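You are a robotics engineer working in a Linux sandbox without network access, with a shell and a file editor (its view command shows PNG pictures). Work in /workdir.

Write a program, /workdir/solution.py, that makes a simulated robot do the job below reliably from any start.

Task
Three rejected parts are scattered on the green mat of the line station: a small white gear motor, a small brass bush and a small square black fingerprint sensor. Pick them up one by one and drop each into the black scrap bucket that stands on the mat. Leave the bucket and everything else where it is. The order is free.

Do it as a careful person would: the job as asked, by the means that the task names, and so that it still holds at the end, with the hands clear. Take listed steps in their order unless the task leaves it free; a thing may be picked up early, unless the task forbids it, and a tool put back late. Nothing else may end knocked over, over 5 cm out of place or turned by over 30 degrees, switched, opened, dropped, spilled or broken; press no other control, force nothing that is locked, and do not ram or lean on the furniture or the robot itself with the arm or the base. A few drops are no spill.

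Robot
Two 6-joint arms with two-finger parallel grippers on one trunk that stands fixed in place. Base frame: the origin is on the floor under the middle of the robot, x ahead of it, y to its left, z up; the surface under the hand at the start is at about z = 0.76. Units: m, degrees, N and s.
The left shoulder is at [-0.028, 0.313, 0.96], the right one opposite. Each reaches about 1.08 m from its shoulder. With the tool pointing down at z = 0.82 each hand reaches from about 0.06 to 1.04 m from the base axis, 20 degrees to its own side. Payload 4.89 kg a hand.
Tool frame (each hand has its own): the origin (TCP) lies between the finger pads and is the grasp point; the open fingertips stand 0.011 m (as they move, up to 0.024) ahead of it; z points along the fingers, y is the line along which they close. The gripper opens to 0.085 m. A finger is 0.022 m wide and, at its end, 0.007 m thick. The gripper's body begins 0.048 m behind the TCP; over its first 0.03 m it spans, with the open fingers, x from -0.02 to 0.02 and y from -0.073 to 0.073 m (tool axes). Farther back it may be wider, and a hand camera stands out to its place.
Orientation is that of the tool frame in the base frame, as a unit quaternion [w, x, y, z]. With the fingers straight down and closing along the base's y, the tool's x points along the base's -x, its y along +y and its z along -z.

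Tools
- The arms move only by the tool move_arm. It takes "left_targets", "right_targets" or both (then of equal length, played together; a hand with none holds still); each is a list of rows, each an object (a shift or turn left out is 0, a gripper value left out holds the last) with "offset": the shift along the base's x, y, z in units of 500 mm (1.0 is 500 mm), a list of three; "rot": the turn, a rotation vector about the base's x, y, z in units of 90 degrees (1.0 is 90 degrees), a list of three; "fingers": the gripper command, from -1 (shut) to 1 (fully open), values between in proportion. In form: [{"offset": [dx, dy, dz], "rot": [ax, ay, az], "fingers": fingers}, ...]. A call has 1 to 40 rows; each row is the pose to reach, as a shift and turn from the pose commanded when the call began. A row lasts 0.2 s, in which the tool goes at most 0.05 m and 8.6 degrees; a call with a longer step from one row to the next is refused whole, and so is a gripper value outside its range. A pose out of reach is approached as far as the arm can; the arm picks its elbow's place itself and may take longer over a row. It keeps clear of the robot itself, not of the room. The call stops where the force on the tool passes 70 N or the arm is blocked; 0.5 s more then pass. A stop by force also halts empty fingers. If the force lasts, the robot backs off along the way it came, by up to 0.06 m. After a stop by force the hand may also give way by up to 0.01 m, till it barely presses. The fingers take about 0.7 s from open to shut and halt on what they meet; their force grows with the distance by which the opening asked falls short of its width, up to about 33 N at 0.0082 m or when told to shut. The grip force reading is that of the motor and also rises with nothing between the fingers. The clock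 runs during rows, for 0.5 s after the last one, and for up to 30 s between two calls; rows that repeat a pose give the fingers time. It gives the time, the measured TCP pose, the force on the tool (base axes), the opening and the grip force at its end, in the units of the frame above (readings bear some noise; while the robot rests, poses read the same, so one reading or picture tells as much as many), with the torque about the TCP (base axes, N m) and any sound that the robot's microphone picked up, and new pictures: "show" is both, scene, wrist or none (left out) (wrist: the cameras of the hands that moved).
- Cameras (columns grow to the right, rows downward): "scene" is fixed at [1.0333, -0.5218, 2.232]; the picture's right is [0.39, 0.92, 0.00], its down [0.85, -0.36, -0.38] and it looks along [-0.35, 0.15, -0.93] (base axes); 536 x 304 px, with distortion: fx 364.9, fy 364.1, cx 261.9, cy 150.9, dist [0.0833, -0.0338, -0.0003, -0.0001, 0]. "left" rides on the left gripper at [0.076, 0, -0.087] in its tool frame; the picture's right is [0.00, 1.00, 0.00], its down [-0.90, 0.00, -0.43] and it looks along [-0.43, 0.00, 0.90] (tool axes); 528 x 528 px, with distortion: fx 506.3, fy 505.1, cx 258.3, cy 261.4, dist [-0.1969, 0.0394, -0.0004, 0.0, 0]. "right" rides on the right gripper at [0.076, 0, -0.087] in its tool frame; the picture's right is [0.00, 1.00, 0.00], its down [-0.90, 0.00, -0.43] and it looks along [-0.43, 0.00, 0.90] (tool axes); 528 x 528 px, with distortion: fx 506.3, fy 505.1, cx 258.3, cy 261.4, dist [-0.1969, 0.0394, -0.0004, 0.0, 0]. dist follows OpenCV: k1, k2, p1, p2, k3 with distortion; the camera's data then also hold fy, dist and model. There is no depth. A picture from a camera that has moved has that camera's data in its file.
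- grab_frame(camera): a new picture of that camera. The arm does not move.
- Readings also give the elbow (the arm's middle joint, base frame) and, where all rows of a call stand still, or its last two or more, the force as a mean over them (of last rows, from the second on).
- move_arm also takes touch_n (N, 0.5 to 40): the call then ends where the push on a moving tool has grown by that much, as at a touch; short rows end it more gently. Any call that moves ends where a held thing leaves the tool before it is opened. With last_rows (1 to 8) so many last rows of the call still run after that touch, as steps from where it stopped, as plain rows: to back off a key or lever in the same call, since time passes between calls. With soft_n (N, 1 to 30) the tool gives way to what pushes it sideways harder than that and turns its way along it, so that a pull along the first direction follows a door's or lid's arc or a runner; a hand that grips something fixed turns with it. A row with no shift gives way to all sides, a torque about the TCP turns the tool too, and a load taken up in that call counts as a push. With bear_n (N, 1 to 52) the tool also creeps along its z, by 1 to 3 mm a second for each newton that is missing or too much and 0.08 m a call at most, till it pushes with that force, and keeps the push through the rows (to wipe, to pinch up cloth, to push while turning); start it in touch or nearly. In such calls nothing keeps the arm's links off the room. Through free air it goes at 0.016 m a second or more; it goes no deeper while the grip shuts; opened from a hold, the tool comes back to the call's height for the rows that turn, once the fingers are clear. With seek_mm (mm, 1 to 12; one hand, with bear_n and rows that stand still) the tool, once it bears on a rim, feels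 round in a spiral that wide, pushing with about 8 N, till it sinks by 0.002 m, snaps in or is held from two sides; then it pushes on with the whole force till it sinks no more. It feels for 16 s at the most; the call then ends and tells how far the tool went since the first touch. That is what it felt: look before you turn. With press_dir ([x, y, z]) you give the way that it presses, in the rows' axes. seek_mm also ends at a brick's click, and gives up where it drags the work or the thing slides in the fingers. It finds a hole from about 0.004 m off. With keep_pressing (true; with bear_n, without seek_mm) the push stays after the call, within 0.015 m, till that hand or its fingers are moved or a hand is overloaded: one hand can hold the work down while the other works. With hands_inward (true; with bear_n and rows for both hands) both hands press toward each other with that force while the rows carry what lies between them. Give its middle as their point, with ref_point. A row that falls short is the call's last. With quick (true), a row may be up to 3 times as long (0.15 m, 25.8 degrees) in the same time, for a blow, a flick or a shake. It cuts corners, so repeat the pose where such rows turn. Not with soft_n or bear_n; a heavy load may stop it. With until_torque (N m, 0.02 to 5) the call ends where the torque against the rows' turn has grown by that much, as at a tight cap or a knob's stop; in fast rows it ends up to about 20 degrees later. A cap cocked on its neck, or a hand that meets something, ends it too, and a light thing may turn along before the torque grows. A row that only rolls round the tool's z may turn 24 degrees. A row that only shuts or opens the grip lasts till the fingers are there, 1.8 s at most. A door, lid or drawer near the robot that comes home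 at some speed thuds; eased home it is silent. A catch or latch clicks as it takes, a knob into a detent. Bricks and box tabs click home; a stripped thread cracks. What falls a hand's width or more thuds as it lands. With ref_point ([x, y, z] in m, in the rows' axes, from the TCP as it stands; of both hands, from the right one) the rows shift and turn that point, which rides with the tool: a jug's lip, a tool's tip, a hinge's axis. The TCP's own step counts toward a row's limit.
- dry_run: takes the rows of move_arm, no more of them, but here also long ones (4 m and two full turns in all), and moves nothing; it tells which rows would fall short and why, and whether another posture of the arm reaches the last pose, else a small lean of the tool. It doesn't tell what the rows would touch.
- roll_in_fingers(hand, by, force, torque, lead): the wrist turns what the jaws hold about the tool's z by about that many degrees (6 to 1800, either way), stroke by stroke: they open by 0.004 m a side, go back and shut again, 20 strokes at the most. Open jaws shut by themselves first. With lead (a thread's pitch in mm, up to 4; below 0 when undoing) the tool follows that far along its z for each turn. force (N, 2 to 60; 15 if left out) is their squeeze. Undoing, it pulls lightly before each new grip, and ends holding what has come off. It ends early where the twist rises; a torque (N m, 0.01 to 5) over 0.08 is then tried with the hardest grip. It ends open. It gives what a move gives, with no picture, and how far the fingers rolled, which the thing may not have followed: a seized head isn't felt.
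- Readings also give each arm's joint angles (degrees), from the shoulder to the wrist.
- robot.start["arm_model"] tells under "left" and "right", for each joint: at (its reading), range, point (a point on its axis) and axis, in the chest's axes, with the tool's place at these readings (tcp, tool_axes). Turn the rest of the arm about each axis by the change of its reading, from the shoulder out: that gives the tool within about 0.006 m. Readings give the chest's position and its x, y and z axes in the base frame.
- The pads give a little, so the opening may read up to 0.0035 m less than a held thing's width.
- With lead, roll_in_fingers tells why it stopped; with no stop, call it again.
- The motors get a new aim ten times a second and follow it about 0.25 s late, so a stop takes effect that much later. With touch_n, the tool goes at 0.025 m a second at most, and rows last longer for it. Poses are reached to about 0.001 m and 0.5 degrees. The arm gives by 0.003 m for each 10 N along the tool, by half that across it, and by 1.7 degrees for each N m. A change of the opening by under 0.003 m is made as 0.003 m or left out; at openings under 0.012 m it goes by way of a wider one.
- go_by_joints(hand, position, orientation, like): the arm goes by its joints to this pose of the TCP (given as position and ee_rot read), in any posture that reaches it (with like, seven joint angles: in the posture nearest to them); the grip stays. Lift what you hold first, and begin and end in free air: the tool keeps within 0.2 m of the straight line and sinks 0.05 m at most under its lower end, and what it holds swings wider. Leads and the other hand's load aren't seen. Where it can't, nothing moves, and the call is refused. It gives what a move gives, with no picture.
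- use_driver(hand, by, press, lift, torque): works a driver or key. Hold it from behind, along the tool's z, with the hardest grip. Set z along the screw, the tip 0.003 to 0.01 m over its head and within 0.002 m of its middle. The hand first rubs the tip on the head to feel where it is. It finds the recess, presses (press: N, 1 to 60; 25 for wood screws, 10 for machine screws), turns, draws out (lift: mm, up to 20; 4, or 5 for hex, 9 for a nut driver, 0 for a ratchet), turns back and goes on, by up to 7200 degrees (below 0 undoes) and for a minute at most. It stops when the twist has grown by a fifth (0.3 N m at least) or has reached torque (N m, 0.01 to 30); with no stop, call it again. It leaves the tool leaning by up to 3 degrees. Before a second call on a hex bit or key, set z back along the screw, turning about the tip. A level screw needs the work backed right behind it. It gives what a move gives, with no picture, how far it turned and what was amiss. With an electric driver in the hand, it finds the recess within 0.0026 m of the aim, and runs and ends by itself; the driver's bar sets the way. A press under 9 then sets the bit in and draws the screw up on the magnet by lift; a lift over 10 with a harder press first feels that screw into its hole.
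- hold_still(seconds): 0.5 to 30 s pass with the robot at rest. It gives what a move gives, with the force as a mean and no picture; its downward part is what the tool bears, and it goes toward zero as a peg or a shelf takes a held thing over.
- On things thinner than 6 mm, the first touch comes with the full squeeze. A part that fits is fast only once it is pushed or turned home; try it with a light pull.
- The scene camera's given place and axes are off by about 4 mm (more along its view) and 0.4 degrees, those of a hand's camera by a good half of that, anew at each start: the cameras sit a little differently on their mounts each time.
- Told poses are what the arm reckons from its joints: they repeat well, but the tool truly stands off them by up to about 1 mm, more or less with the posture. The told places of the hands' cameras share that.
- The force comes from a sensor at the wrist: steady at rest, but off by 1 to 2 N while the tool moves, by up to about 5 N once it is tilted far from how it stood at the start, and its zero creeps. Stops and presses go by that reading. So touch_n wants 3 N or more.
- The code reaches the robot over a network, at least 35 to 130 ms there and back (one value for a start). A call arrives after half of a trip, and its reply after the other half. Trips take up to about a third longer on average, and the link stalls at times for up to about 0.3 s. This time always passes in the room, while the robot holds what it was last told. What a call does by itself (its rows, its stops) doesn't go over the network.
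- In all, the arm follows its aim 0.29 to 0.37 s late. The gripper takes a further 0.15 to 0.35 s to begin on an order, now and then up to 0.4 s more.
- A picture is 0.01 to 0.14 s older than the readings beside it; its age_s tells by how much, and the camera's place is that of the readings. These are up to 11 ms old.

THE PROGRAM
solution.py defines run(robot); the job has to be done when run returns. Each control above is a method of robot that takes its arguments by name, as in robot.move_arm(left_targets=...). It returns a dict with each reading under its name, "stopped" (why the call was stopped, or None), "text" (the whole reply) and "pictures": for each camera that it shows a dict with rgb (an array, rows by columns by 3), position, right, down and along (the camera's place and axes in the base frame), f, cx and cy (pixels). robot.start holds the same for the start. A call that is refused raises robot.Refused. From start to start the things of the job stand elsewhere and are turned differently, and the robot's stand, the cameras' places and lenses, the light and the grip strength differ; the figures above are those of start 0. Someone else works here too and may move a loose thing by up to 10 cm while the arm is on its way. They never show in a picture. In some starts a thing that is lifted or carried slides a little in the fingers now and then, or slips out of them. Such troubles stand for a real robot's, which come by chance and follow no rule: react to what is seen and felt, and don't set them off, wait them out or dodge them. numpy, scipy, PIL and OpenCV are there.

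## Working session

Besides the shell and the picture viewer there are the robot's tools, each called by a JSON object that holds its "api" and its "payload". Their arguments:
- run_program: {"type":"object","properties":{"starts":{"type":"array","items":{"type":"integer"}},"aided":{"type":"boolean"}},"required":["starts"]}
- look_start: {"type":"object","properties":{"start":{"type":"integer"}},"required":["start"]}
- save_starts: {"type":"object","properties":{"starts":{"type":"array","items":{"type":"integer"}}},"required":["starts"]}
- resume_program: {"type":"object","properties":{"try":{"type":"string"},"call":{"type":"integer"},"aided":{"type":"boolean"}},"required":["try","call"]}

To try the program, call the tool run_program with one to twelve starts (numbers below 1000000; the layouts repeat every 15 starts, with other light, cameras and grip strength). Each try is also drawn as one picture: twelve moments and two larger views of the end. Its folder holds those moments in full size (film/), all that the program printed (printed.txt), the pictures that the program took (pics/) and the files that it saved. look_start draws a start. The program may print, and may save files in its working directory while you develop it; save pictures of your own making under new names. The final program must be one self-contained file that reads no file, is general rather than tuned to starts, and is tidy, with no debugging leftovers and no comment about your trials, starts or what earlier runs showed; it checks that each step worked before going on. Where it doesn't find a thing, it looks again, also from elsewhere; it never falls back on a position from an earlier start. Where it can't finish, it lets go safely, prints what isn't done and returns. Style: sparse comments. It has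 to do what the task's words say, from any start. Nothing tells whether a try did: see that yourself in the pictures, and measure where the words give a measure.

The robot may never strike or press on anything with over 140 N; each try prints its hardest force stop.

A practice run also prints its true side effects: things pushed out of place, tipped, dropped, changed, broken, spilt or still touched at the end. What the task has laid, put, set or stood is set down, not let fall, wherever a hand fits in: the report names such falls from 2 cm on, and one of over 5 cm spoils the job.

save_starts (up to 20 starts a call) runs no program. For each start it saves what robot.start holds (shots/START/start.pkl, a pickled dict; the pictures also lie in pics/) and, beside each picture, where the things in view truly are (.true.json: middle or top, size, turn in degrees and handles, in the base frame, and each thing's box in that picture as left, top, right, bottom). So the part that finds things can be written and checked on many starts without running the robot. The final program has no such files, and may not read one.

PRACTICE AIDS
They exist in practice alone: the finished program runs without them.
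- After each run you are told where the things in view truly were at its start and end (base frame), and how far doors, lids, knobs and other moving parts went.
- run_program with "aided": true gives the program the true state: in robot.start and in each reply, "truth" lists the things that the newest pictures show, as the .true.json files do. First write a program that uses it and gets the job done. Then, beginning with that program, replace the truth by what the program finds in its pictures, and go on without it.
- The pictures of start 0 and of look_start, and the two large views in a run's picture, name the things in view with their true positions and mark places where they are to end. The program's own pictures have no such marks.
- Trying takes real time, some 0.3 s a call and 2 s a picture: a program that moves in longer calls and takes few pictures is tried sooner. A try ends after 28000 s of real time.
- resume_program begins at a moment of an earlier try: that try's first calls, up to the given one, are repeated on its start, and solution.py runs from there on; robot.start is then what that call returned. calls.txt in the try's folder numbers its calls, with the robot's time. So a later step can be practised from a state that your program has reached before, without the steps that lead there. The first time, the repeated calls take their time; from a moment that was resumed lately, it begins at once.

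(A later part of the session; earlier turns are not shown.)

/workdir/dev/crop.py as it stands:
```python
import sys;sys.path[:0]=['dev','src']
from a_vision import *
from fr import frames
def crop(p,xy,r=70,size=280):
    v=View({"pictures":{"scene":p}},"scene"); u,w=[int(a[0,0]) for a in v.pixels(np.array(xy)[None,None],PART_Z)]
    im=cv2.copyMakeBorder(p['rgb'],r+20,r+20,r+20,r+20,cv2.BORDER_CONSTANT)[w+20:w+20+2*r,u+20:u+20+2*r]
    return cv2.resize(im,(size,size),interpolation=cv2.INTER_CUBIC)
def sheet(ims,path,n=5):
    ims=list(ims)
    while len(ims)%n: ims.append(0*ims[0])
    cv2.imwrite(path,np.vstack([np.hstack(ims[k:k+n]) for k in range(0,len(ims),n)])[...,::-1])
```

```bash
cd /workdir && cat src/c_job.py
```

```text
# ---------------------------------------------------------------- doing

def finger_command(opening):
    return float(np.clip(2 * opening / FULL_OPENING - 1, -1, 1))


class Job:
    def __init__(self, robot):
        self.robot, self.state = robot, robot.start
        self.left, self.right = self.arms = [Arm(side, robot.start) for side in ("left", "right")]
        self.room = None
        self.todo = [SENSOR, BUSH, MOTOR]
        self.seen = {}
        self.last_place = {}
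        self.misses = []
        self.scrap = np.empty((0, 2))
        self.next_viewpoint = 0

    # moving

    def pose(self, arm):
        w, x, y, z = self.state[arm.side + "_ee_rot"]
        axes = Rotation.from_quat([x, y, z, w]).as_matrix()
        position = np.array(self.state[arm.side + "_position"])
        lean = np.cross(-UP, axes[:, 2])
        lean /= np.sinc(np.arccos(np.clip(-axes[2, 2], -1, 1)) / np.pi)
        spin = Rotation.from_rotvec(-lean).apply(-axes[:, 0])
        heading = arm.heading((position - arm.HAND * axes[:, 2])[:2])
        return np.array([*position, *lean[:2], heading + wrap(np.arctan2(spin[1], spin[0]) - heading)])

    def opening(self, arm):
        return self.state[arm.side + "_opening"]

    def partner(self, arm):
        return self.left if arm is self.right else self.right

    def obstacle(self, arm):
        """The other arm as it stands."""
        return self.partner(arm).bulk(self.pose(self.partner(arm)))

    def resting(self):
        """For each arm, the other one at its rest."""
        return {self.partner(arm): arm.bulk(rest_pose(arm)) for arm in self.arms}

    def command(self, arm, rows, **options):
        """False if the robot refused or stopped the call."""
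        try:
            self.state = self.robot.move_arm(**{arm.side + "_targets": rows}, **options)
        except self.robot.Refused as refusal:
            print(f"The robot refused a move: {refusal}")
            return False
        return not self.state["stopped"]

    def set_fingers(self, arm, opening):
        self.command(arm, [{"fingers": finger_command(opening)}])

    def play(self, arm, poses, opening=None, **options):
        """Run through the poses, a row for each."""
        while len(poses):
            start = self.pose(arm)
            count = min(40, 1 + np.sum(np.abs(poses[1:, 5] - start[5]) < 2.0))
            turns = Rotation.from_matrix(tool_axes(poses[:count]) @ tool_axes(start).T).as_rotvec()
            rows = [{"offset": ((pose[:3] - start[:3]) / 0.5).tolist(), "rot": (rot / (np.pi / 2)).tolist()}
                    for pose, rot in zip(poses, turns)]
            if opening is not None:
                rows[0]["fingers"] = finger_command(opening)
            if not self.command(arm, rows, **options):
                return False
            poses = poses[count:]
        return True

    def move(self, arm, *goals, stride=0.04, **options):
        """Go through the goals, easing in and out of each leg. True if the last one was reached."""
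        poses, start = [], self.pose(arm)
        for goal in goals:
            count = int(np.ceil(steps_between(start, goal, stride, 8)))
            speeds = np.array([1 / 3, 2 / 3] + [1] * (count - 2) + [2 / 3, 1 / 3] if count > 1 else [1])
            poses += [start + t * (goal - start) for t in np.cumsum(speeds) / speeds.sum()]
            start = goal
        return self.play(arm, np.array(poses + [start]), **options) and self.is_at(arm, start)

    def is_at(self, arm, pose, shift=0.004, degrees=2):
        return steps_between(self.pose(arm), pose, shift, degrees) < 1

    def route(self, arm, goal):
        """Goals that lead up past the bucket's rim and over to the goal, or None if there is no clear way."""
        pose, other = self.pose(arm), self.obstacle(arm)
        lift = []
        if pose[2] < TRAVEL_Z - 0.01:
            top = plan_lift(self.room, arm, pose, other, limit=np.inf)[0]
            pose = raised(pose) if top is None else top
            lift = [pose]
        inward = arm.base[:2] + ([0.42, -0.3] if arm is self.left else [0.42, 0])
        middle = make_pose(inward, TRAVEL_Z + 0.03, (pose[5] + goal[5]) / 2)
        ways = [(0, [goal]), (2, [middle, goal])]
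        way = cheapest(ways, lambda goals: self.room.risk(arm, along(pose, *goals)[1:], FULL_OPENING, other))[0]
        return way and lift + way

    def travel(self, arm, goal, **options):
        if self.is_at(arm, goal):
            return True
        goals = self.route(arm, goal)
        return goals is not None and self.move(arm, *goals, **options)

    def park(self, arm):
        return self.travel(arm, rest_pose(arm), opening=FULL_OPENING)

    # looking

    def photograph(self, camera):
        return View(self.robot.grab_frame(camera=camera), camera)

    def note(self, *views):
        """Record the parts that these views show, each from the nearest camera; return their names."""
        parts = [part for view in views for part in find_parts(view, self.room.bench)]
        parts = {part.name: part for part in sorted(parts, key=lambda part: -part.distance)}
        self.seen.update(parts)
        return set(parts)

    def look(self, arm):
        """Find the bucket anew with all three cameras, and return this hand's view."""
        views = [self.photograph(camera) for camera in (arm.side, self.partner(arm).side, "scene")]
        bucket = find_bucket(views, self.room.bench, self.room.bucket)
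        if bucket is not None:
            moved = np.linalg.norm(bucket - self.room.bucket) > 0.015
            self.room.bucket = bucket if moved else (2 * self.room.bucket + bucket) / 3
        return views[0]

    def survey(self):
        """Find the bench, the tray and the bucket from high over the front of the bench."""
        views = [View(self.robot.start, arm.side) for arm in self.arms]
        for x, y in ((0.33, -0.62), (0.27, -0.5), (0.42, -0.72)):
            for arm, xy in ((self.right, (x, y)), (self.left, (x + 0.03, -0.1))):
                self.move(arm, make_pose(xy, 1.26, 0), opening=FULL_OPENING)
            views += [self.photograph(arm.side) for arm in self.arms]
            bench = find_bench(views)
            bucket = bench and find_bucket(views + [self.photograph("scene")], bench)
            if bucket is not None:
                self.room = Room(bench, find_tray(views, bench), bucket)
                self.note(*views)
                return True
        return False

    def look_from(self, xy, z, yaw):
        """The view of whichever hand gets there best, or None."""
        options = []
        for arm in self.arms:
            heading = arm.heading(xy)
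            away = np.linalg.norm(self.pose(arm)[:2] - xy)
            for twist in (0, 0.8, -0.8):
                for lean in (0, 15):
                    pose = make_pose(xy, z, heading, np.radians(lean))
                    pose[5] = heading + wrap(yaw + twist - heading)
                    options.append((abs(twist) + lean / 15 + away, (arm, pose)))
        others = self.resting()
        best = cheapest(options, lambda o: self.room.risk(o[0], o[1][None], FULL_OPENING, others[o[0]]))[0]
        if best and self.park(self.partner(best[0])) and self.travel(*best, opening=FULL_OPENING):
            return self.look(best[0])
        return None

    def viewpoints(self, near):
        """Places and headings for the camera: first by that place, then on round the bucket and over all the mat."""
        bench, bucket = self.room.bench, self.room.bucket
        if near is not None:
            angle = np.arctan2(*(bucket - near)[::-1])
            back = max(0.05, 0.18 - np.linalg.norm(bucket - near))
            yield near - turn(angle) @ [back, 0], TRAVEL_Z, angle
        angles = np.radians([-90, -30, 30, 90, 150, -150])
        tour = [(bucket + turn(a) @ [0.21, 0], TRAVEL_Z + 0.03, a + np.pi) for a in angles]
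        tour += [(bench.world((0.06, v)), 1.24, 0.0) for v in (-0.88, -0.52, -0.16)]
        tour += [(bench.world((0.36, v)), TRAVEL_Z, 0.0) for v in (-0.14, -0.4, -0.64, -0.88)]
        tour += [(bench.world((0.05, v)), TRAVEL_Z, 0.0) for v in (-0.95, -0.7, -0.42, -0.15)]
        for _ in tour:
            self.next_viewpoint += 1
            yield tour[(self.next_viewpoint - 1) % len(tour)]

    def search(self, name):
        views = (self.look_from(*viewpoint) for viewpoint in self.viewpoints(self.last_place.get(name)))
        return any(name in self.note(view) for view in views if view)

    def new_scrap(self):
        """Look into the bucket. True if something lies there that did not before."""
        heading = self.right.heading(self.room.bucket)
        view = self.look_from(self.room.bucket - turn(heading) @ [0.02, 0], TRAVEL_Z, heading)
        if view is None:
            return False
        before, self.scrap = self.scrap, bucket_contents(view, self.room.bucket)
        return np.sum(np.all(cdist(self.scrap, before) > 0.008, axis=1)) >= 12

    # handling

    def plan(self, name, current=None):
        """A grasp unlike those that failed, and like the current one if that still does."""
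        def unlike(a, b):
            return np.linalg.norm(a[3:5] - b[3:5]) + abs(a[5] - b[5])

        def bias(arm, pose):
            cost = min(2.0, sum(1.5 * max(0, 1 - unlike(pose, miss.low) / 0.6) for miss in self.misses
                                if miss.arm is arm and np.linalg.norm(miss.low[:2] - pose[:2]) < 0.04))
            if current:
                cost += min(10 * unlike(pose, current.low), 1.5) if arm is current.arm else 2
            return cost

        return plan_grasp(self.room, self.seen[name], self.resting(), bias)

    def can_cut_across(self, grasp):
        """Whether the hand is near enough to go straight to its place over the part."""
        def risk(start):
            path = along(start, grasp.hover, shift=0.03)[1:]
            return self.room.risk(grasp.arm, path, FULL_OPENING, self.obstacle(grasp.arm))

        near = any(self.is_at(grasp.arm, pose, 0.11, 30) for pose in (grasp.top, grasp.hover))
        return near and risk(self.pose(grasp.arm)) < min(risk(grasp.top) + 1, BLOCKED)

    def descend(self, arm, goal):
        """Feel the way to the goal and return the view from there, or None if something is in the way."""
        def gap():
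            path = along(self.pose(arm), goal, shift=0.02)
            return self.room.bucket_gap(np.hstack(arm.shape(path, min(self.opening(arm), FULL_OPENING))[:3]))

        # Someone may shift the bucket, so the hand stops to look as it goes down beside it.
        stages = along(self.pose(arm), goal, shift=0.07)[1:] if gap() < 0.11 else [goal]
        for stage in stages:
            reached = self.move(arm, stage, stride=0.02, touch_n=8)
            view = self.look(arm)
            if not reached or gap() < -0.003:
                print("Something is in the hand's way.")
                return None
        return view

    def approach(self, name):
        """Bring a hand over the part, planning anew after each look. Returns the grasp that a close look confirms."""
        grasp, close = None, False
        for _ in range(8):
            grasp = self.plan(name, grasp)
            if grasp is None:
                print(f"There is no clear way to the {name} where it was seen.")
                return None
            arm = grasp.arm
            if close and self.is_at(arm, grasp.hover, 0.015, 12):
                return grasp
            if not self.park(self.partner(arm)):
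                break
            close = self.can_cut_across(grasp)
            if close:
                view = self.descend(arm, grasp.hover)
            else:
                view = self.travel(arm, grasp.top, opening=FULL_OPENING) and self.look(arm)
            if not view or (name not in self.note(view) and close):
                break
        self.misses.append(grasp)
        return None

    def holding(self, grasp):
        slipped = "left the tool" in (self.state["stopped"] or "")
        return not slipped and 0.3 * grasp.width < self.opening(grasp.arm) < grasp.width + 0.012

    def take(self, grasp, part):
        """Feel down to the mat round the part and grip it."""
        arm = grasp.arm
        self.set_fingers(arm, grasp.opening)
        view = self.move(arm, grasp.hover) and self.descend(arm, backed(grasp.low, 0.032))
        if not view:
            return False
        spot = part.xy + grid(-0.014, 0.014, -0.014, 0.014, 0.001)
        if view.sample(spot, PART_Z).green.mean() > 0.96:
            print(f"The {part.name} no longer lies where it was seen.")
            return False
        self.move(arm, backed(grasp.low, -0.006), stride=0.003, touch_n=4)
        pose = self.pose(arm)
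        if abs(pose[2] - grasp.low[2]) > 0.007:
            return False
        swing = max(0, tip_depth(pose, grasp.width) - tip_depth(pose, grasp.opening))
        self.move(arm, shifted(pose, (swing + 0.002) * UP))
        self.set_fingers(arm, 0)
        return self.holding(grasp)

    def lift(self, grasp):
        """Raise the part above the bucket's rim."""
        arm = grasp.arm
        self.look(arm)
        off, clear, top = plan_rise(self.room, grasp, self.obstacle(arm))
        if self.move(arm, off, clear, stride=0.02):
            return self.holding(grasp) and self.move(arm, top, stride=0.03)
        if not self.holding(grasp):
            self.move(arm, clear, stride=0.02)
        return False

    def carry(self, grasp):
        """Bring the part into the bucket's mouth."""
        arm = grasp.arm
        for _ in range(4):
            aim = self.room.bucket
            goal = plan_drop(self.room, arm, raised(self.pose(arm)), self.obstacle(arm))[0]
            if goal is None or not self.holding(grasp):
                return False
            if self.travel(arm, raised(goal), stride=0.03) and self.holding(grasp):
                self.look(arm)
                if np.linalg.norm(self.room.bucket - aim) < 0.015 and self.move(arm, goal, stride=0.02, touch_n=8):
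                    return True
        return False

    def put_back(self, grasp):
        """Set the held part down by where it lay, or failing that on whatever is under the hand."""
        arm = grasp.arm
        if self.travel(arm, grasp.top):
            self.move(arm, grasp.hover)
        if not self.holding(grasp):
            return
        pose = self.pose(arm)
        self.move(arm, shifted(pose, (grasp.low[2] - pose[2]) * UP), stride=0.005, touch_n=5)
        self.set_fingers(arm, grasp.opening)
        self.move(arm, pose)

    def deliver(self, grasp, name):
        """Drop the held part into the bucket. True once it is seen or heard to be there."""
        arm = grasp.arm
        lifted = self.lift(grasp)
        place = self.pose(arm)[:2]
        arrived = lifted and self.carry(grasp)
        if not self.holding(grasp):
            print(f"The {name} slipped out of the fingers.")
            # A slip stops a move; without a stop, the part fell before the crossing began.
            if arrived or self.state["stopped"]:
                place = self.pose(arm)[:2]
            self.last_place[name] = place
            return np.linalg.norm(place - self.room.bucket) < RIM_RADIUS / 2 and self.new_scrap()
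        if not arrived:
            self.put_back(grasp)
            return False
        self.set_fingers(arm, FULL_OPENING)
        landed = "thud" in self.state["text"]
        return self.new_scrap() or landed

    def fetch(self, name):
        """One try at getting the part into the bucket."""
        grasp = self.approach(name)
        part = self.seen.pop(name)
        if grasp is None:
            self.last_place.pop(name, None)
            return False
        self.last_place[name] = part.xy
        if not self.take(grasp, part):
            print(f"The fingers did not get hold of the {name}.")
            self.set_fingers(grasp.arm, grasp.opening)
            self.move(grasp.arm, grasp.hover, stride=0.02)
        elif self.deliver(grasp, name):
            return True
        self.misses.append(grasp)
        return False

    def clear_away(self, name):
        for _ in range(7):
            if name not in self.seen and not self.search(name):
                return name in self.last_place and self.new_scrap()
            if self.fetch(name):
                return True
        return False

    def work(self):
        if not self.survey():
            print("Not done: the bench and its scrap bucket were not found.")
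            return
        for _ in range(3):
            self.todo = [name for name in self.todo if not self.clear_away(name)]
        if not all([self.park(arm) for arm in self.arms]):
            print("A hand could not be brought to its rest.")
        print("Not done: " + ", ".join(self.todo) if self.todo else "All three parts are in the scrap bucket.")


def run(robot):
    Job(robot).work()
```

```bash
cd /workdir && cat src/a_vision.py
```

```text
"""Put the gear motor, the brass bush and the fingerprint sensor into the scrap bucket."""
from collections import namedtuple

import cv2
import numpy as np
from scipy.spatial.distance import cdist
from scipy.spatial.transform import Rotation

MOTOR, BUSH, SENSOR = "gear motor", "brass bush", "fingerprint sensor"
LENGTH = {SENSOR: 0.022, BUSH: 0.021, MOTOR: 0.064}

MAT_Z = 0.76
MAT_DEPTH, MAT_WIDTH = 0.58, 1.10
WALL_HEIGHT, WALL_THICKNESS = 0.072, 0.015
TRAY_HEIGHT = 0.076
RIM_Z, RIM_RADIUS, FOOT_RADIUS = MAT_Z + 0.27, 0.121, 0.098
PART_Z = MAT_Z + 0.011

Part = namedtuple("Part", "name xy angle clutter distance")


# ---------------------------------------------------------------- seeing

def turn(angle):
    c, s = np.cos(angle), np.sin(angle)
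    return np.array([[c, -s], [s, c]])


def grid(x0, x1, y0, y1, step):
    return np.stack(np.meshgrid(np.arange(x0, x1, step), np.arange(y0, y1, step), indexing="ij"), -1)


def disk(radius):
    k = np.arange(-int(radius), int(radius) + 1)
    return (np.hypot(k[:, None], k) <= radius).astype(np.uint8)


class View:
    """One picture, its colours balanced on the mat, that can be sampled at points of the room."""

    def __init__(self, reply, camera):
        self.picture = picture = reply["pictures"][camera]
        self.position = np.array(picture["position"], float)
        self.axes = np.array([picture[k] for k in ("right", "down", "along")], float)
        rgb = cv2.GaussianBlur(picture["rgb"].astype(np.float32), (0, 0), 0.7)
        r, g, b = cv2.split(rgb)
        matlike = (g > 1.25 * r) & (g < 2.2 * r) & (g > 1.08 * b) & (g > 60)
        usual = np.array([0.61, 1.0, 0.79])
        mat = np.median(rgb[matlike], axis=0) if matlike.sum() > 2000 else 130 * usual
        gains = np.clip(usual * mat[1] / mat, 0.88, 1.14) / mat[1]
        self.rgb = np.minimum(rgb * gains, 255 * gains.min()).astype(np.float32)
        if camera != "scene":
            # The open fingers cover the lower corners.
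            down, across = (np.indices(g.shape) - [[[picture["cy"]]], [[picture["cx"]]]]) / picture["f"]
            self.rgb[(down > 0.13) & (np.abs(across) > 0.29)] = np.nan

    def pixels(self, xy, z):
        p = self.picture
        c = (np.dstack([xy, np.full(xy.shape[:2], z)]) - self.position) @ self.axes.T
        depth = np.maximum(c[..., 2], 1e-3)
        x, y = c[..., 0] / depth, c[..., 1] / depth
        r2 = x * x + y * y
        k1, k2, p1, p2, k3 = p.get("dist", np.zeros(5))
        gain = 1 + r2 * (k1 + r2 * (k2 + r2 * k3))
        u = (x * gain + 2 * p1 * x * y + p2 * (r2 + 2 * x * x)) * p["f"] + p["cx"]
        v = (y * gain + p1 * (r2 + 2 * y * y) + 2 * p2 * x * y) * p.get("fy", p["f"]) + p["cy"]
        return [np.where(r2 < 1.2, a, -9).astype(np.float32) for a in (u, v)]

    def sample(self, xy, z):
        return Colours(cv2.remap(self.rgb, *self.pixels(xy, z), cv2.INTER_LINEAR,
                                 borderMode=cv2.BORDER_CONSTANT, borderValue=(np.nan,) * 3))


class Colours:
    def __init__(self, rgb):
        r, g, b = cv2.split(rgb)
        self.seen = ~np.isnan(g)
        self.level = g
        self.tint = (g - r) / (g + 0.1)
        self.green = (g - r > 0.17 * g + 0.02) & (g > b) & ((g > 0.36) | (g > 2.2 * r + 0.1))
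        self.blue = (b > 1.3 * g + 0.03) & (b > 1.7 * r)
        self.dark = (np.maximum(g, b) < 0.42) & ~self.green & ~self.blue
        self.grey = (np.abs(self.tint) < 0.13) & (np.abs(b - r) < 0.2 * g + 0.04)
        self.brass = (r - b > 0.3 * r + 0.05) & (r > 0.85 * g) & (r < 1.7 * g)
        self.cream = (g > 0.9) & (r > 0.96 * b) & ~self.green


class Bench:
    """The mat's frame: origin at its front left corner, u to the back, v to the left."""

    def __init__(self, origin, angle):
        self.origin, self.angle = np.asarray(origin, float), angle

    def local(self, xy):
        return (xy - self.origin) @ turn(self.angle)

    def world(self, uv):
        return np.asarray(uv) @ turn(self.angle).T + self.origin

    def inset(self, xy):
        u, v = np.moveaxis(self.local(xy), -1, 0)
        return np.minimum(np.minimum(u, MAT_DEPTH - u), np.minimum(-v, v + MAT_WIDTH))


def green_edge(views, cells, z):
    """The row of cells at which green begins, and the number of columns that show it."""
    rise = np.zeros(len(cells))
    for view in views:
        colours = view.sample(cells, z)
        sign = np.where(colours.seen, 2.0 * colours.green - 1, np.nan)
        for k in range(1, 7):
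            rise[6:-6] += np.nansum(sign[5 + k:len(cells) - 7 + k] - sign[6 - k:-6 - k], axis=1) / 12
    return int(rise.argmax()), rise.max()


def find_bench(views):
    cells = grid(0.15, 0.55, -0.9, -0.05, 0.002)[:, ::5]
    fits = [(*green_edge(views, cells @ turn(a).T, MAT_Z), a) for a in np.radians(np.arange(-8, 8.1, 0.5))]
    row, front_votes, angle = max(fits, key=lambda fit: fit[1])
    front = cells[row, 0, 0] - 0.001
    cells = grid(front + 0.08, front + 0.5, -0.2, 0.25, 0.002)[::5, ::-1].swapaxes(0, 1)
    row, side_votes = green_edge(views, cells @ turn(angle).T, MAT_Z + WALL_HEIGHT)
    if front_votes < 25 or side_votes < 15:
        return None
    return Bench(turn(angle) @ [front, cells[row, 0, 1] + 0.001 - WALL_THICKNESS], angle)


def find_tray(views, bench):
    """Centre, half sizes and angle of the blue parts tray."""
    cells = bench.world(grid(0, MAT_DEPTH, -MAT_WIDTH, 0, 0.003))
    votes = np.zeros(cells.shape[:2], np.uint8)
    for view in views:
        votes |= view.sample(cells, MAT_Z).blue & view.sample(cells, MAT_Z + TRAY_HEIGHT).blue
    count, labels, stats, _ = cv2.connectedComponentsWithStats(cv2.morphologyEx(votes, cv2.MORPH_OPEN, disk(2)))
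    if count < 2 or stats[1:, cv2.CC_STAT_AREA].max() < 300:
        return None
    points = cells[labels == 1 + stats[1:, cv2.CC_STAT_AREA].argmax()]
    centre, size, angle = cv2.minAreaRect(points.astype(np.float32) * 1000)
    return np.array(centre) / 1000, np.array(size) / 2000, np.radians(angle)


def find_bucket(views, bench, near=None):
    """The place at which the bucket's foot and rim best fit the black patch in all views."""
    step, pad, band = 0.003, RIM_RADIUS, 0.012
    cells = bench.world(grid(-pad, MAT_DEPTH + pad, -MAT_WIDTH - pad, pad, step))
    reach = np.arange(-46, 47) * step
    radius = np.hypot(reach[:, None], reach)
    filled, edged = np.zeros((2, *cells.shape[:2]), np.float32)
    weights = [min(1, 0.6 / (view.position[2] - MAT_Z)) ** 2 for view in views]
    for z, size in ((MAT_Z, FOOT_RADIUS), (RIM_Z - 0.004, RIM_RADIUS)):
        inside = (radius < size - 0.004) / np.sum(radius < size - 0.004)
        edge = np.sign(size - radius) * np.clip(1 - np.abs(radius - size) / band, 0, None)
        edge = np.where(edge > 0, edge / edge[edge > 0].sum(), edge / -edge[edge < 0].sum())
        colours = [view.sample(cells, z) for view in views]
        black = sum(w * c.dark for w, c in zip(weights, colours)).astype(np.float32)
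        clear = sum(w * (c.green | c.blue) for w, c in zip(weights, colours)).astype(np.float32)
        filled += cv2.filter2D(black - 2 * clear, -1, inside) / 2
        edged -= cv2.filter2D(clear, -1, edge)
    possible = bench.inset(cells) > 0.04
    if near is not None:
        possible &= np.linalg.norm(cells - near, axis=-1) < 0.15
    score = np.where(possible, filled + 2 * edged, -np.inf)
    best = np.unravel_index(score.argmax(), score.shape)
    return cells[best] if filled[best] > 0.5 and edged[best] > 0.25 else None


def measure(points):
    """Middle, direction of the broader end, length and width of a blob."""
    centroid = points.mean(0)
    axis = np.linalg.eigh(np.cov(points.T))[1][:, 1]
    angle = np.arctan2(axis[1], axis[0])
    local = (points - centroid) @ turn(angle)
    shift = (local[:, 0].min() + local[:, 0].max()) / 2
    return centroid + shift * axis, angle + np.pi * (shift > 0), *np.ptp(local, axis=0)


def identify(cells, blob, colours, slope):
    """Name, middle and direction of the part that the blob shows, or None.

    A slanted view draws the part out by its height times the slope.
    """
    points = cells[blob]
    step = np.linalg.norm(cells[1, 0] - cells[0, 0])
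    along, across = np.ptp(points @ turn(np.arctan2(slope[1], slope[0])), axis=0)
    if 0.009 < across < 0.030 and 0.009 < along < 0.030 + 0.016 * np.linalg.norm(slope):
        roundness = len(points) / (np.pi * cv2.minEnclosingCircle((points / step).astype(np.float32))[1] ** 2)
        brass, grey = colours.brass[blob].mean(), colours.grey[blob].mean()
        if brass > 0.08 and brass > grey - 0.65 and roundness > 0.5:
            return BUSH, points.mean(0) + 0.004 * slope, 0.0
        chrome = brass < 0.03 and grey > 0.55 and colours.level[blob].max() > 0.85
        if chrome and roundness > 0.62 and len(points) * step ** 2 < 6.5e-4:
            return SENSOR, points.mean(0) + 0.001 * slope, 0.0
    elif colours.cream[blob].sum() * step ** 2 > 5e-4:
        shift = np.round(0.007 * slope / step).astype(int)
        footprint = cells[np.roll(blob, shift, (0, 1)) & np.roll(blob, -shift, (0, 1))]
        if len(footprint) * step ** 2 > 6e-4:
            xy, angle, length, width = measure(footprint)
            if 0.052 < length < 0.082 and 0.016 < width < 0.048:
                return MOTOR, xy, angle
    return None


def solid(mask, step):
    """The mask with small holes filled and thin lines removed."""
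    mask = cv2.morphologyEx(mask.astype(np.uint8), cv2.MORPH_CLOSE, disk(0.002 / step))
    for outline in cv2.findContours(mask, cv2.RETR_LIST, cv2.CHAIN_APPROX_SIMPLE)[0]:
        if 0 < cv2.contourArea(outline, True) * step ** 2 < 0.001:
            cv2.drawContours(mask, [outline], 0, 1, -1)
    return cv2.morphologyEx(mask, cv2.MORPH_OPEN, disk(0.0035 / step))


def find_parts(view, bench):
    """The parts that lie on the mat in this view."""
    eye, height = view.position[:2], view.position[2] - PART_Z
    step = np.clip(height / 500, 0.0005, 0.001)
    reach = max(1.25 * height, 0.3)
    u, v = bench.local(eye)
    cells = grid(max(u - reach, -0.02), min(u + reach, MAT_DEPTH + 0.02),
                 max(v - reach, -MAT_WIDTH - 0.02), min(v + reach, 0.02), step)
    if not cells.size:
        return []
    cells = bench.world(cells)
    colours = view.sample(cells, PART_Z)
    inset = bench.inset(eye + (cells - eye) * (1 + (PART_Z - MAT_Z) / height))
    untinted = (inset > 0.002) & (colours.tint < 0.11)
    things = solid((inset > 0.002) & ~colours.green & ~colours.blue, step)
    # The second mask frees a part whose outline runs into the bucket, the cloth, a shadow or a glare.
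    bright = solid(untinted & ((colours.level > 0.5) | colours.brass), step)
    clutter = solid(untinted & (inset > 0.012), step) > 0
    parts, pad = [], int(0.01 / step)
    for mask in (things, bright):
        count, labels, stats, _ = cv2.connectedComponentsWithStats(mask)
        for i in range(1, count):
            left, top, w, h, area = stats[i]
            if not 1.1e-4 < area * step ** 2 < 4.5e-3:
                continue
            if min(left, top, mask.shape[1] - left - w, mask.shape[0] - top - h) < pad:
                continue
            blob = labels == i
            halo = cv2.dilate(blob.astype(np.uint8), disk(0.006 / step)).astype(bool)
            if not np.percentile(colours.tint[halo & ~blob], 75) > max(np.median(colours.tint[blob]), 0) + 0.13:
                continue
            offset = cells[blob].mean(0) - eye
            found = identify(cells, blob, colours, offset / height)
            if found and all(np.linalg.norm(found[1] - p.xy) > LENGTH[p.name] / 2 + 0.005 for p in parts):
                others = cells[::4, ::4][(clutter & ~halo)[::4, ::4]]
                others = others[np.linalg.norm(others - found[1], axis=1) < 0.07]
                parts.append(Part(*found, others, np.hypot(height, np.linalg.norm(offset))))
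    return parts


def bucket_contents(view, bucket):
    """Points of the bucket's floor on which something shines."""
    cells = bucket + grid(-0.1, 0.1, -0.1, 0.1, 0.001)
    level = np.nan_to_num(view.sample(cells, PART_Z).level)
    floor = cv2.medianBlur(np.clip(200 * level, 0, 255).astype(np.uint8), 21) / 200
    return cells[(np.linalg.norm(cells - bucket, axis=-1) < 0.1) & (level > 1.3 * floor + 0.05)]
```

```bash
cd /workdir && cat src/b_plan.py; cat build.sh; ls runs/030_start4019 runs/030_start4019/pics | head -40
```

```text
# ---------------------------------------------------------------- planning
# A pose is [x, y, z, lean about x, lean about y, yaw]; all zero angles mean fingers straight down.

Grasp = namedtuple("Grasp", "arm top hover low width opening")

FULL_OPENING = 0.085
TRAVEL_Z = RIM_Z + 0.095
HOVER = 0.10
LOAD_RADIUS = 0.045
BLOCKED = 50.0
UP = np.array([0.0, 0.0, 1.0])
CAMERA = np.array([0.076, 0.0, -0.087])


def wrap(angle):
    return (angle + np.pi) % (2 * np.pi) - np.pi


def tool_axes(pose):
    pose = np.asarray(pose)
    lean = Rotation.from_rotvec(pose[..., 3:6] * [1, 1, 0])
    yaw = Rotation.from_rotvec(pose[..., 3:6] * UP)
    return (lean * yaw).as_matrix() * [-1, 1, -1]


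def make_pose(xy, z, yaw, pitch=0.0, roll=0.0):
    """With a positive pitch the fingers point the way the camera looks."""
    return np.array([*xy, z, *(turn(yaw) @ [roll, -pitch]), yaw])


def shifted(pose, shift):
    return np.concatenate([pose[:3] + shift, pose[3:]])


def backed(pose, distance):
    return shifted(pose, -distance * tool_axes(pose)[:, 2])


def raised(pose):
    return shifted(pose, max(0.0, TRAVEL_Z - pose[2]) * UP)


def steps_between(a, b, shift, degrees):
    angle = np.hypot(np.linalg.norm(b[3:5] - a[3:5]), b[5] - a[5])
    return max(np.linalg.norm(b[:3] - a[:3]) / shift, np.degrees(angle) / degrees)


def along(*poses, shift=0.04):
    legs = [np.linspace(a, b, 2 + int(steps_between(a, b, shift, 20))) for a, b in zip(poses, poses[1:])]
    return np.concatenate(legs)


def fingertip(opening):
    """How far the fingertips stand ahead of the TCP; they swing forward as they shut."""
    return np.sqrt(0.0575 ** 2 - (opening / 2 - 0.0057) ** 2) - 0.033


def tip_depth(pose, opening):
    """How far the lowest corner of a fingertip lies under the TCP."""
    x, y, z = np.abs(tool_axes(pose)[2])
    return 0.010 * x + (opening / 2 + 0.007) * y + fingertip(opening) * z


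def gripper_spheres(opening):
    """Rows of x, y, z and radius in the tool frame."""
    half, tip = opening / 2, fingertip(opening)
    finger = [(x, half + 0.006, tip - back, 0.007) for x in (-0.005, 0.005) for back in (0.007, 0.018, 0.03)]
    knuckle = np.linspace((half + 0.023, tip - 0.051), (0.058, -0.08), 4)
    finger += [(x, y, z, 0.011) for x in (-0.008, 0.008) for y, z in knuckle] + [(0, 0.02, -0.07, 0.023)]
    camera = [(0.08, 0, -0.1, 0.022), (0.05, 0, -0.115, 0.012), (-0.044, 0, -0.093, 0.023), (-0.044, 0, -0.115, 0.023)]
    return np.vstack([finger, np.array(finger) * [1, -1, 1, 1], camera, (0, 0, -0.115, 0.043)])


class Arm:
    UPPER, FORE, OFFSET, HAND = 0.425, 0.392, 0.134, 0.242

    def __init__(self, side, start):
        self.side, self.sign = side, 1 if side == "left" else -1
        self.base = np.add(start["chest position"], start["arm_model"][side]["point"][0])

    def heading(self, xy):
        """The direction in which the arm stretches to have its wrist over xy."""
        d = xy - self.base[:2]
        aside = np.arcsin(np.minimum(self.OFFSET / np.linalg.norm(d, axis=-1), 1))
        return np.arctan2(d[..., 1], d[..., 0]) + self.sign * aside

    def shape(self, poses, opening):
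        """Spheres round the gripper, the wrist and the two long links, and whether all poses are in reach."""
        axes, tcp = tool_axes(poses), poses[:, :3]
        tool = axes[:, :, 2]
        wrist = tcp - self.HAND * tool
        heading = self.heading(wrist[:, :2])
        out = np.stack([np.cos(heading), np.sin(heading), 0 * heading], -1)
        left = np.cross(UP, out)
        link = np.cross(tool, left)
        bend = np.linalg.norm(link, axis=1)
        link /= bend[:, None]
        knee = wrist - 0.1 * link
        cuff = knee + self.sign * 0.127 * left
        far, high = np.sum((cuff - self.base) * out, 1), cuff[:, 2] - self.base[2]
        span = np.hypot(far, high)
        fold = np.clip((self.UPPER ** 2 + span ** 2 - self.FORE ** 2) / (2 * self.UPPER * span), -1, 1)
        rise = np.arctan2(high, far) + np.arccos(fold)
        elbow = self.base + self.UPPER * (np.cos(rise)[:, None] * out + np.sin(rise)[:, None] * UP)
        inward = -self.sign * 0.138 * left
        twist = np.sum(-axes[:, :, 0] * link, 1)
        reachable = np.all((span > 0.17) & (span < 0.803) & (rise < 2.45) & (bend > 0.5) & (twist > -0.96)
                           & (np.abs(poses[:, 5] - heading) < 2.8))

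        def rod(a, b, count, radius):
            centres = np.linspace(a, b, count, axis=1)
            return np.dstack([centres, np.full(centres.shape[:2], radius)])

        local = gripper_spheres(opening)
        centres = tcp[:, None] + local[:, :3] @ axes.swapaxes(1, 2)
        gripper = np.dstack([centres, np.broadcast_to(local[:, 3], centres.shape[:2])])
        joints = np.hstack([rod(tcp - 0.14 * tool, wrist - 0.02 * tool, 6, 0.044),
                            rod(wrist, knee - 0.02 * link, 5, 0.045),
                            rod(knee, cuff + self.sign * 0.02 * left, 6, 0.049),
                            rod(knee - 0.04 * UP, cuff - 0.04 * UP, 5, 0.046)])
        links = np.hstack([rod(cuff, elbow, 12, 0.046), rod(elbow, elbow + inward, 3, 0.065),
                           rod(elbow + inward, self.base + inward, 9, 0.062)])
        return gripper, joints, links, reachable

    def bulk(self, pose):
        spheres = np.hstack(self.shape(pose[None], FULL_OPENING)[:3])[0]
        return spheres[spheres[:, 3] > 0.02]


def sphere_gap(a, b):
    a, b = a.reshape(-1, 4), b.reshape(-1, 4)
    return np.min(cdist(a[:, :3], b[:, :3]) - a[:, 3:] - b[:, 3])


class Room:
    """What the arms have to keep clear of."""

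    WALL_TOP = MAT_Z + WALL_HEIGHT
    # Boxes in the bench's frame: three walls, two posts, the rail with its sheets and the lamp.
    FURNITURE = np.array([
        [(0.02, 0.0, 0), (1, 0.02, WALL_TOP)],
        [(0.02, -MAT_WIDTH - 0.02, 0), (1, -MAT_WIDTH, WALL_TOP)],
        [(MAT_DEPTH, -MAT_WIDTH, 0), (1, 0, WALL_TOP)],
        [(MAT_DEPTH - 0.005, -0.05, 0), (1, 0.02, 2)],
        [(MAT_DEPTH - 0.005, -MAT_WIDTH - 0.02, 0), (1, -MAT_WIDTH + 0.05, 2)],
        [(MAT_DEPTH - 0.025, -MAT_WIDTH, 1.2), (1, 0, 2)],
        [(0.15, -MAT_WIDTH, 1.6), (1, 0, 2)]])
    LAMP_CORD = np.linspace((0.35, -0.62, 1.6, 0.02), (0.56, -0.85, 1.17, 0.02), 12)

    def __init__(self, bench, tray, bucket):
        self.bench, self.tray, self.bucket = bench, tray, bucket

    def bucket_gap(self, spheres):
        radial = np.linalg.norm(spheres[..., :2] - self.bucket, axis=-1)
        z = np.clip(spheres[..., 2], MAT_Z, RIM_Z)
        wall = np.interp(z, [MAT_Z, RIM_Z - 0.08, RIM_Z], [FOOT_RADIUS - 0.005, RIM_RADIUS - 0.007, RIM_RADIUS - 0.005])
        sideways = np.maximum(np.abs(radial - wall) - 0.012, 0)
        return np.min(np.hypot(sideways, spheres[..., 2] - z) - spheres[..., 3])

    def furniture_gap(self, spheres):
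        local = np.column_stack([self.bench.local(spheres[:, :2]), spheres[:, 2:]])
        points = local[:, None, :3]
        beyond = points - np.clip(points, self.FURNITURE[:, 0], self.FURNITURE[:, 1])
        return min(np.min(np.linalg.norm(beyond, axis=-1) - local[:, 3:]), sphere_gap(local, self.LAMP_CORD))

    def from_tray(self, xy):
        """The distance from the tray's wall, negative inside."""
        if self.tray is None:
            return np.inf
        centre, half, angle = self.tray
        beyond = np.abs((xy - centre) @ turn(angle)) - half
        return np.linalg.norm(np.maximum(beyond, 0), axis=-1) + np.minimum(beyond.max(-1), 0)

    def tray_gap(self, spheres):
        above = np.maximum(spheres[:, 2] - MAT_Z - TRAY_HEIGHT, 0)
        return np.min(np.hypot(self.from_tray(spheres[:, :2]), above) - spheres[:, 3])

    def gap(self, points, radius):
        spheres = np.column_stack([points, np.full(len(points), radius)])
        return min(self.bucket_gap(spheres), self.furniture_gap(spheres), self.tray_gap(spheres))

    def fall_cost(self, xy):
        """A part that fell here might bounce off the open front of the bench or land in the tray."""
        return 8 * max(0, 0.17 - self.bench.local(xy)[0]) + 12 * np.clip(0.06 - self.from_tray(xy), 0, 0.06)

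    def risk(self, arm, poses, opening, other, clutter=()):
        """Zero for a roomy path, more for a tight one, over BLOCKED for one that touches or is out of reach."""
        gripper, joints, links, reachable = arm.shape(poses, opening)
        if not reachable:
            return np.inf
        hand = np.hstack([gripper, joints])
        spheres = np.hstack([hand, links]).reshape(-1, 4)
        own = np.linalg.norm(hand[:, :, None, :3] - links[:, None, -9:, :3], axis=-1) - hand[..., 3:] - 0.062
        bulky = spheres[spheres[:, 3] > 0.02]
        gaps = [(self.bucket_gap(spheres), 0.03), (self.furniture_gap(spheres), 0.018), (self.tray_gap(spheres), 0.028),
                (own.min(), 0.03), (sphere_gap(bulky, other) - 0.01, 0.04),
                (np.min(bulky[:, 2] - bulky[:, 3]) - MAT_Z - 0.005, 0.02)]
        low = spheres[spheres[:, 2] - spheres[:, 3] < MAT_Z + 0.024]
        if len(clutter) and len(low):
            gaps.append((np.min(cdist(low[:, :2], clutter) - low[:, 3:]), 0.01))
        return sum(BLOCKED * (gap < 0) + 3 * max(0, 1 - gap / wanted) ** 2 for gap, wanted in gaps)


def cheapest(options, risk, limit=BLOCKED):
    """Of (cost, option) pairs, the option with the least sum of cost and risk under the limit, and that sum."""
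    best, least = None, limit
    for cost, option in sorted(options, key=lambda pair: pair[0]):
        if cost >= least:
            break
        total = cost + risk(option)
        if total < least:
            best, least = option, total
    return best, least


def holds_of(part):
    """Cost, yaw, place and width of each way to set the jaws on the part."""
    if part.name != MOTOR:
        return [(3.0 * abs(off), yaw, part.xy + turn(yaw) @ [0.007 * off, 0], 0.021)
                for yaw in np.radians(np.arange(0, 360, 15)) for off in (0, 1, -1)]
    # The jaws pull the gearbox straight if they meet it askew.
    gearbox = part.xy + turn(part.angle) @ [0.012, 0]
    across = [(abs(skew) / 12, part.angle + np.radians(side + skew), gearbox, 0.032 + abs(skew) / 4000)
              for side in (0, 180) for skew in (0, 16, -16, 32, -32)]
    return across + [(0.8, part.angle + np.radians(side), part.xy, LENGTH[MOTOR]) for side in (90, 270)]


def grasp_options(arm, part):
    """Ways to hold the part, each with a cost that prefers an upright hand."""
    heading = arm.heading(part.xy)
    # Rolls are given by how far they lift one fingertip off the mat.
    rolls = {0: 0.0, 0.0035: 0.6, -0.0035: 0.6, 0.007: 2.0, -0.007: 2.0}
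    if part.name != MOTOR:
        rolls = {0: 0.0, 0.003: 1.5, -0.003: 1.5}
    for hold_cost, yaw, xy, width in holds_of(part):
        twist = wrap(yaw - heading)
        for rise, roll_cost in rolls.items():
            for pitch in (0, 8, -8, 16, -16, 24, -24, 32, -32, 40, -40, 50, -50):
                cost = hold_cost + roll_cost + (pitch / 28) ** 2 + abs(pitch) / 80 + 0.15 * abs(twist)
                yield cost, (arm, make_pose(xy, MAT_Z, heading + twist, np.radians(pitch), rise / width), width)


def make_grasp(arm, spot, width):
    """The poses that bring the fingertips down to the mat at that spot, their lowest corners beside it."""
    opening = min(width + 0.022, FULL_OPENING)
    axes = tool_axes(spot)
    low = shifted(backed(spot, fingertip(opening)), axes[:, 0] * axes[2, 0] * 0.0095)
    low[2] = MAT_Z + tip_depth(spot, opening)
    return Grasp(arm, None, backed(low, HOVER), low, width, opening)


def plan_lift(room, arm, pose, other, limit=BLOCKED):
    """The pose above the bucket's rim to which the hand rises most safely from this one."""
    angles = arm.heading(pose[:2]) + np.radians(np.arange(0, 360, 45))
    asides = [(0, 0)] + [turn(angle) @ [reach, 0] for reach in (0.05, 0.11, 0.17) for angle in angles]
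    options = [(4 * np.linalg.norm(aside) + room.fall_cost(pose[:2] + aside), raised(shifted(pose, [*aside, 0])))
               for aside in asides]
    return cheapest(options, lambda top: room.risk(arm, along(pose, top, shift=0.03)[1:], FULL_OPENING, other), limit)


def plan_rise(room, grasp, other):
    """Three poses that lift the held part, taking it in from the bench's open front while it is still low."""
    arm, off = grasp.arm, backed(grasp.low, 0.03)
    spare = min(room.gap(off[None, :3], LOAD_RADIUS) - 0.002, 0.005)

    def risk(goal):
        path = along(off, goal, shift=0.02)
        if goal is not grasp.hover and room.gap(path[:, :3], LOAD_RADIUS) < spare:
            return np.inf
        return 2 * room.risk(arm, path, grasp.opening, other) + plan_lift(room, arm, goal, other, np.inf)[1]

    options = [(room.fall_cost(grasp.hover[:2]), grasp.hover)]
    for reach in (0.02, 0.05, 0.08, 0.12):
        for angle in room.bench.angle + np.array([0, 0.7, -0.7]):
            x, y = turn(angle) @ [reach, 0]
            # With a swing the fingertips go in and the wrist only rises.
            for swing in (0, 1 / arm.HAND):
                goal = off + [x, y, HOVER - 0.03, swing * y, -swing * x, 0]
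                options.append(((3 + swing / 2) * reach + room.fall_cost(goal[:2]), goal))
    goal = cheapest(options, risk, np.inf)[0]
    return off, goal, plan_lift(room, arm, goal, other, np.inf)[0]


def plan_drop(room, arm, pose, other):
    """A pose with the fingers in the bucket's mouth, turned as little as may be from this pose."""
    heading = arm.heading(room.bucket)
    options = []
    for lean in (0, 15, 30, 45):
        for short in (0.0, 0.03):
            for depth in (0.05, 0.02, -0.01):
                for yaw in (pose[5], heading, heading - 1.5, heading + 1.5):
                    drop = make_pose(room.bucket - turn(heading) @ [short, 0], RIM_Z - depth, heading, np.radians(lean))
                    drop[5] = yaw
                    options.append((lean / 30 + 20 * short + 12 * (0.05 - depth) + 0.2 * abs(yaw - pose[5]), drop))
    return cheapest(options, lambda drop: room.risk(arm, along(pose, raised(drop), drop), FULL_OPENING, other))


def plan_grasp(room, part, others, bias):
    """The safest grasp from which the same arm also reaches the bucket."""
    def risk(option):
        grasp = make_grasp(*option)
        arm, other = grasp.arm, others[grasp.arm]
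        total = room.risk(arm, along(grasp.low, grasp.hover, shift=0.02), grasp.opening, other, part.clutter)
        if total < BLOCKED:
            total += plan_lift(room, arm, grasp.hover, other)[1]
            eye = grasp.hover[:3] + tool_axes(grasp.hover) @ CAMERA
            total += 3.0 * (room.gap(np.linspace(eye, (*part.xy, PART_Z), 12)[:-1], 0.008) < 0)
            total += 2.0 * max(0, np.linalg.norm(eye[:2] - part.xy) / (eye[2] - PART_Z) - 0.8)
        return total

    options = []
    for arm in others:
        carry = make_pose(arm.base[:2] + [0.45, -0.25 * arm.sign], TRAVEL_Z, arm.heading(room.bucket))
        drop_cost = plan_drop(room, arm, carry, others[arm])[1]
        options += [(cost + drop_cost + bias(*option[:2]), option) for cost, option in grasp_options(arm, part)]
    best = cheapest(options, risk)[0]
    if best is None:
        return None
    grasp = make_grasp(*best)
    return grasp._replace(top=plan_lift(room, grasp.arm, grasp.hover, others[grasp.arm])[0])


def rest_pose(arm):
    """Out of the other arm's way, with the camera on the bench."""
    if arm.side == "left":
        return make_pose((0.38, 0.20), 1.2, np.radians(-65), np.radians(25))
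    return make_pose((0.33, -0.82), 1.2, np.radians(45), np.radians(20))
#!/bin/bash
cd /workdir; cat src/a_vision.py src/b_plan.py src/c_job.py > solution.py
[ -n "$2" ] && cat src/y_$2.py >> solution.py
[ "$1" = dbg ] && cat src/z_debug.py >> solution.py
python3 -c "import ast;ast.parse(open('solution.py').read())" && wc -l solution.py
runs/030_start4019:
calls.txt
film
film.png
frames.pkl
log.txt
pics
printed.txt
solution.py

runs/030_start4019/pics:
017_left.json
017_left.png
018_right.json
018_right.png
022_left.json
022_left.png
023_right.json
023_right.png
024_scene.json
024_scene.png
028_right.json
028_right.png
029_left.json
029_left.png
030_scene.json
030_scene.png
032_right.json
032_right.png
033_left.json
033_left.png
034_scene.json
034_scene.png
036_right.json
036_right.png
037_left.json
037_left.png
038_scene.json
038_scene.png
041_right.json
```

```bash
cd /workdir && cat src/y_stale.py; cat dev/t_shots.py; head -30 runs/030_start4019/calls.txt | cut -c1-160; grep -h "survey()" runs/028_start4019/log.txt runs/029_start4019/log.txt
```

```text
_survey, _look2, _descend = Job.survey, Job.look, Job.descend
def _s(self):
    self.robot.start["pictures"] = {c: self.robot.grab_frame(camera=c)["pictures"][c] for c in ("left", "right")}
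    r = _survey(self); self.room.bucket = np.array([0.541, -0.441]); self.stale = True; return r
def _l2(self, arm):
    v = _look2(self, arm)
    if self.stale: self.room.bucket = np.array([0.541, -0.441])
    return v
def _d(self, arm, goal):
    self.stale = False; return _descend(self, arm, goal)
Job.survey, Job.look, Job.descend = _s, _l2, _d
import sys;sys.path[:0]=['dev','src']
from a_vision import *
from crop import crop,sheet
from mont import truth
import pickle,os
from multiprocessing import Pool
cv2.setNumThreads(1)
def one(k):
    st=pickle.load(open(f'shots/{k}/start.pkl','rb')); W=[View(st,n) for n in ('left','right')]
    b=find_bench(W); T=truth(k); out=[]
    if b is None: return [('nobench',k,None)]
    for v in W:
        P=find_parts(v,b)
        for p in P:
            if p.name not in T: out.append(('untrue',k,crop(v.picture,p.xy,50,200))); continue
            e=np.linalg.norm(p.xy-T[p.name]['centre'][:2])
            out.append(('ok',k,e) if e<.015 else ('false',k,crop(v.picture,p.xy,50,200)))
        for n in LENGTH:
            if n in T and not any(p.name==n for p in P):
                c=np.array(T[n]['centre'])
                if not v.sample(c[:2]+grid(-.04,.04,-.04,.04,.005),PART_Z).seen.all(): continue
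                q=v.sample(c[:2]+grid(-.012,.012,-.012,.012,.001),PART_Z)
                if q.dark.mean()>.99: continue
                out.append(('miss',k,crop(v.picture,c[:2],40,200)))
    return out
with Pool(2) as pool: R=sum(pool.map(one,sorted(map(int,os.listdir('shots')))),[])
from collections import Counter
print(Counter(r[0] for r in R)); print('err',np.percentile([r[2] for r in R if r[0]=='ok'],[50,95,100]).round(4))
ims=[]
for r in R:
    if r[0] in ('false','miss','untrue'): cv2.putText(r[2],f'{r[0]} {r[1]}',(3,15),0,.5,(255,0,0),1); ims.append(r[2])
if ims: sheet(ims[:48],'/tmp/o.png',8)
1 1.9 s move_arm
2 3.5 s move_arm
3 3.6 s grab_frame
4 3.7 s grab_frame
5 3.9 s grab_frame
6 8.6 s move_arm
7 11.8 s move_arm
8 11.8 s grab_frame
9 11.9 s grab_frame
10 12.0 s grab_frame
11 15.2 s move_arm
12 18.5 s move_arm
13 18.5 s grab_frame
14 18.6 s grab_frame
15 22.3 s move_arm
16 25.4 s move_arm
17 25.4 s grab_frame
18 25.5 s grab_frame
19 25.8 s grab_frame
20 30.4 s move_arm
21 33.7 s move_arm
22 33.7 s grab_frame
23 33.8 s grab_frame
24 33.9 s grab_frame
25 37.9 s move_arm
26 38.0 s grab_frame
27 38.0 s grab_frame
28 38.1 s grab_frame
29 40.9 s move_arm
30 41.0 s grab_frame
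survey() -> [ 0.327 -0.003] -0.5 [ 0.538 -0.44 ] err [-3.  1.]
```

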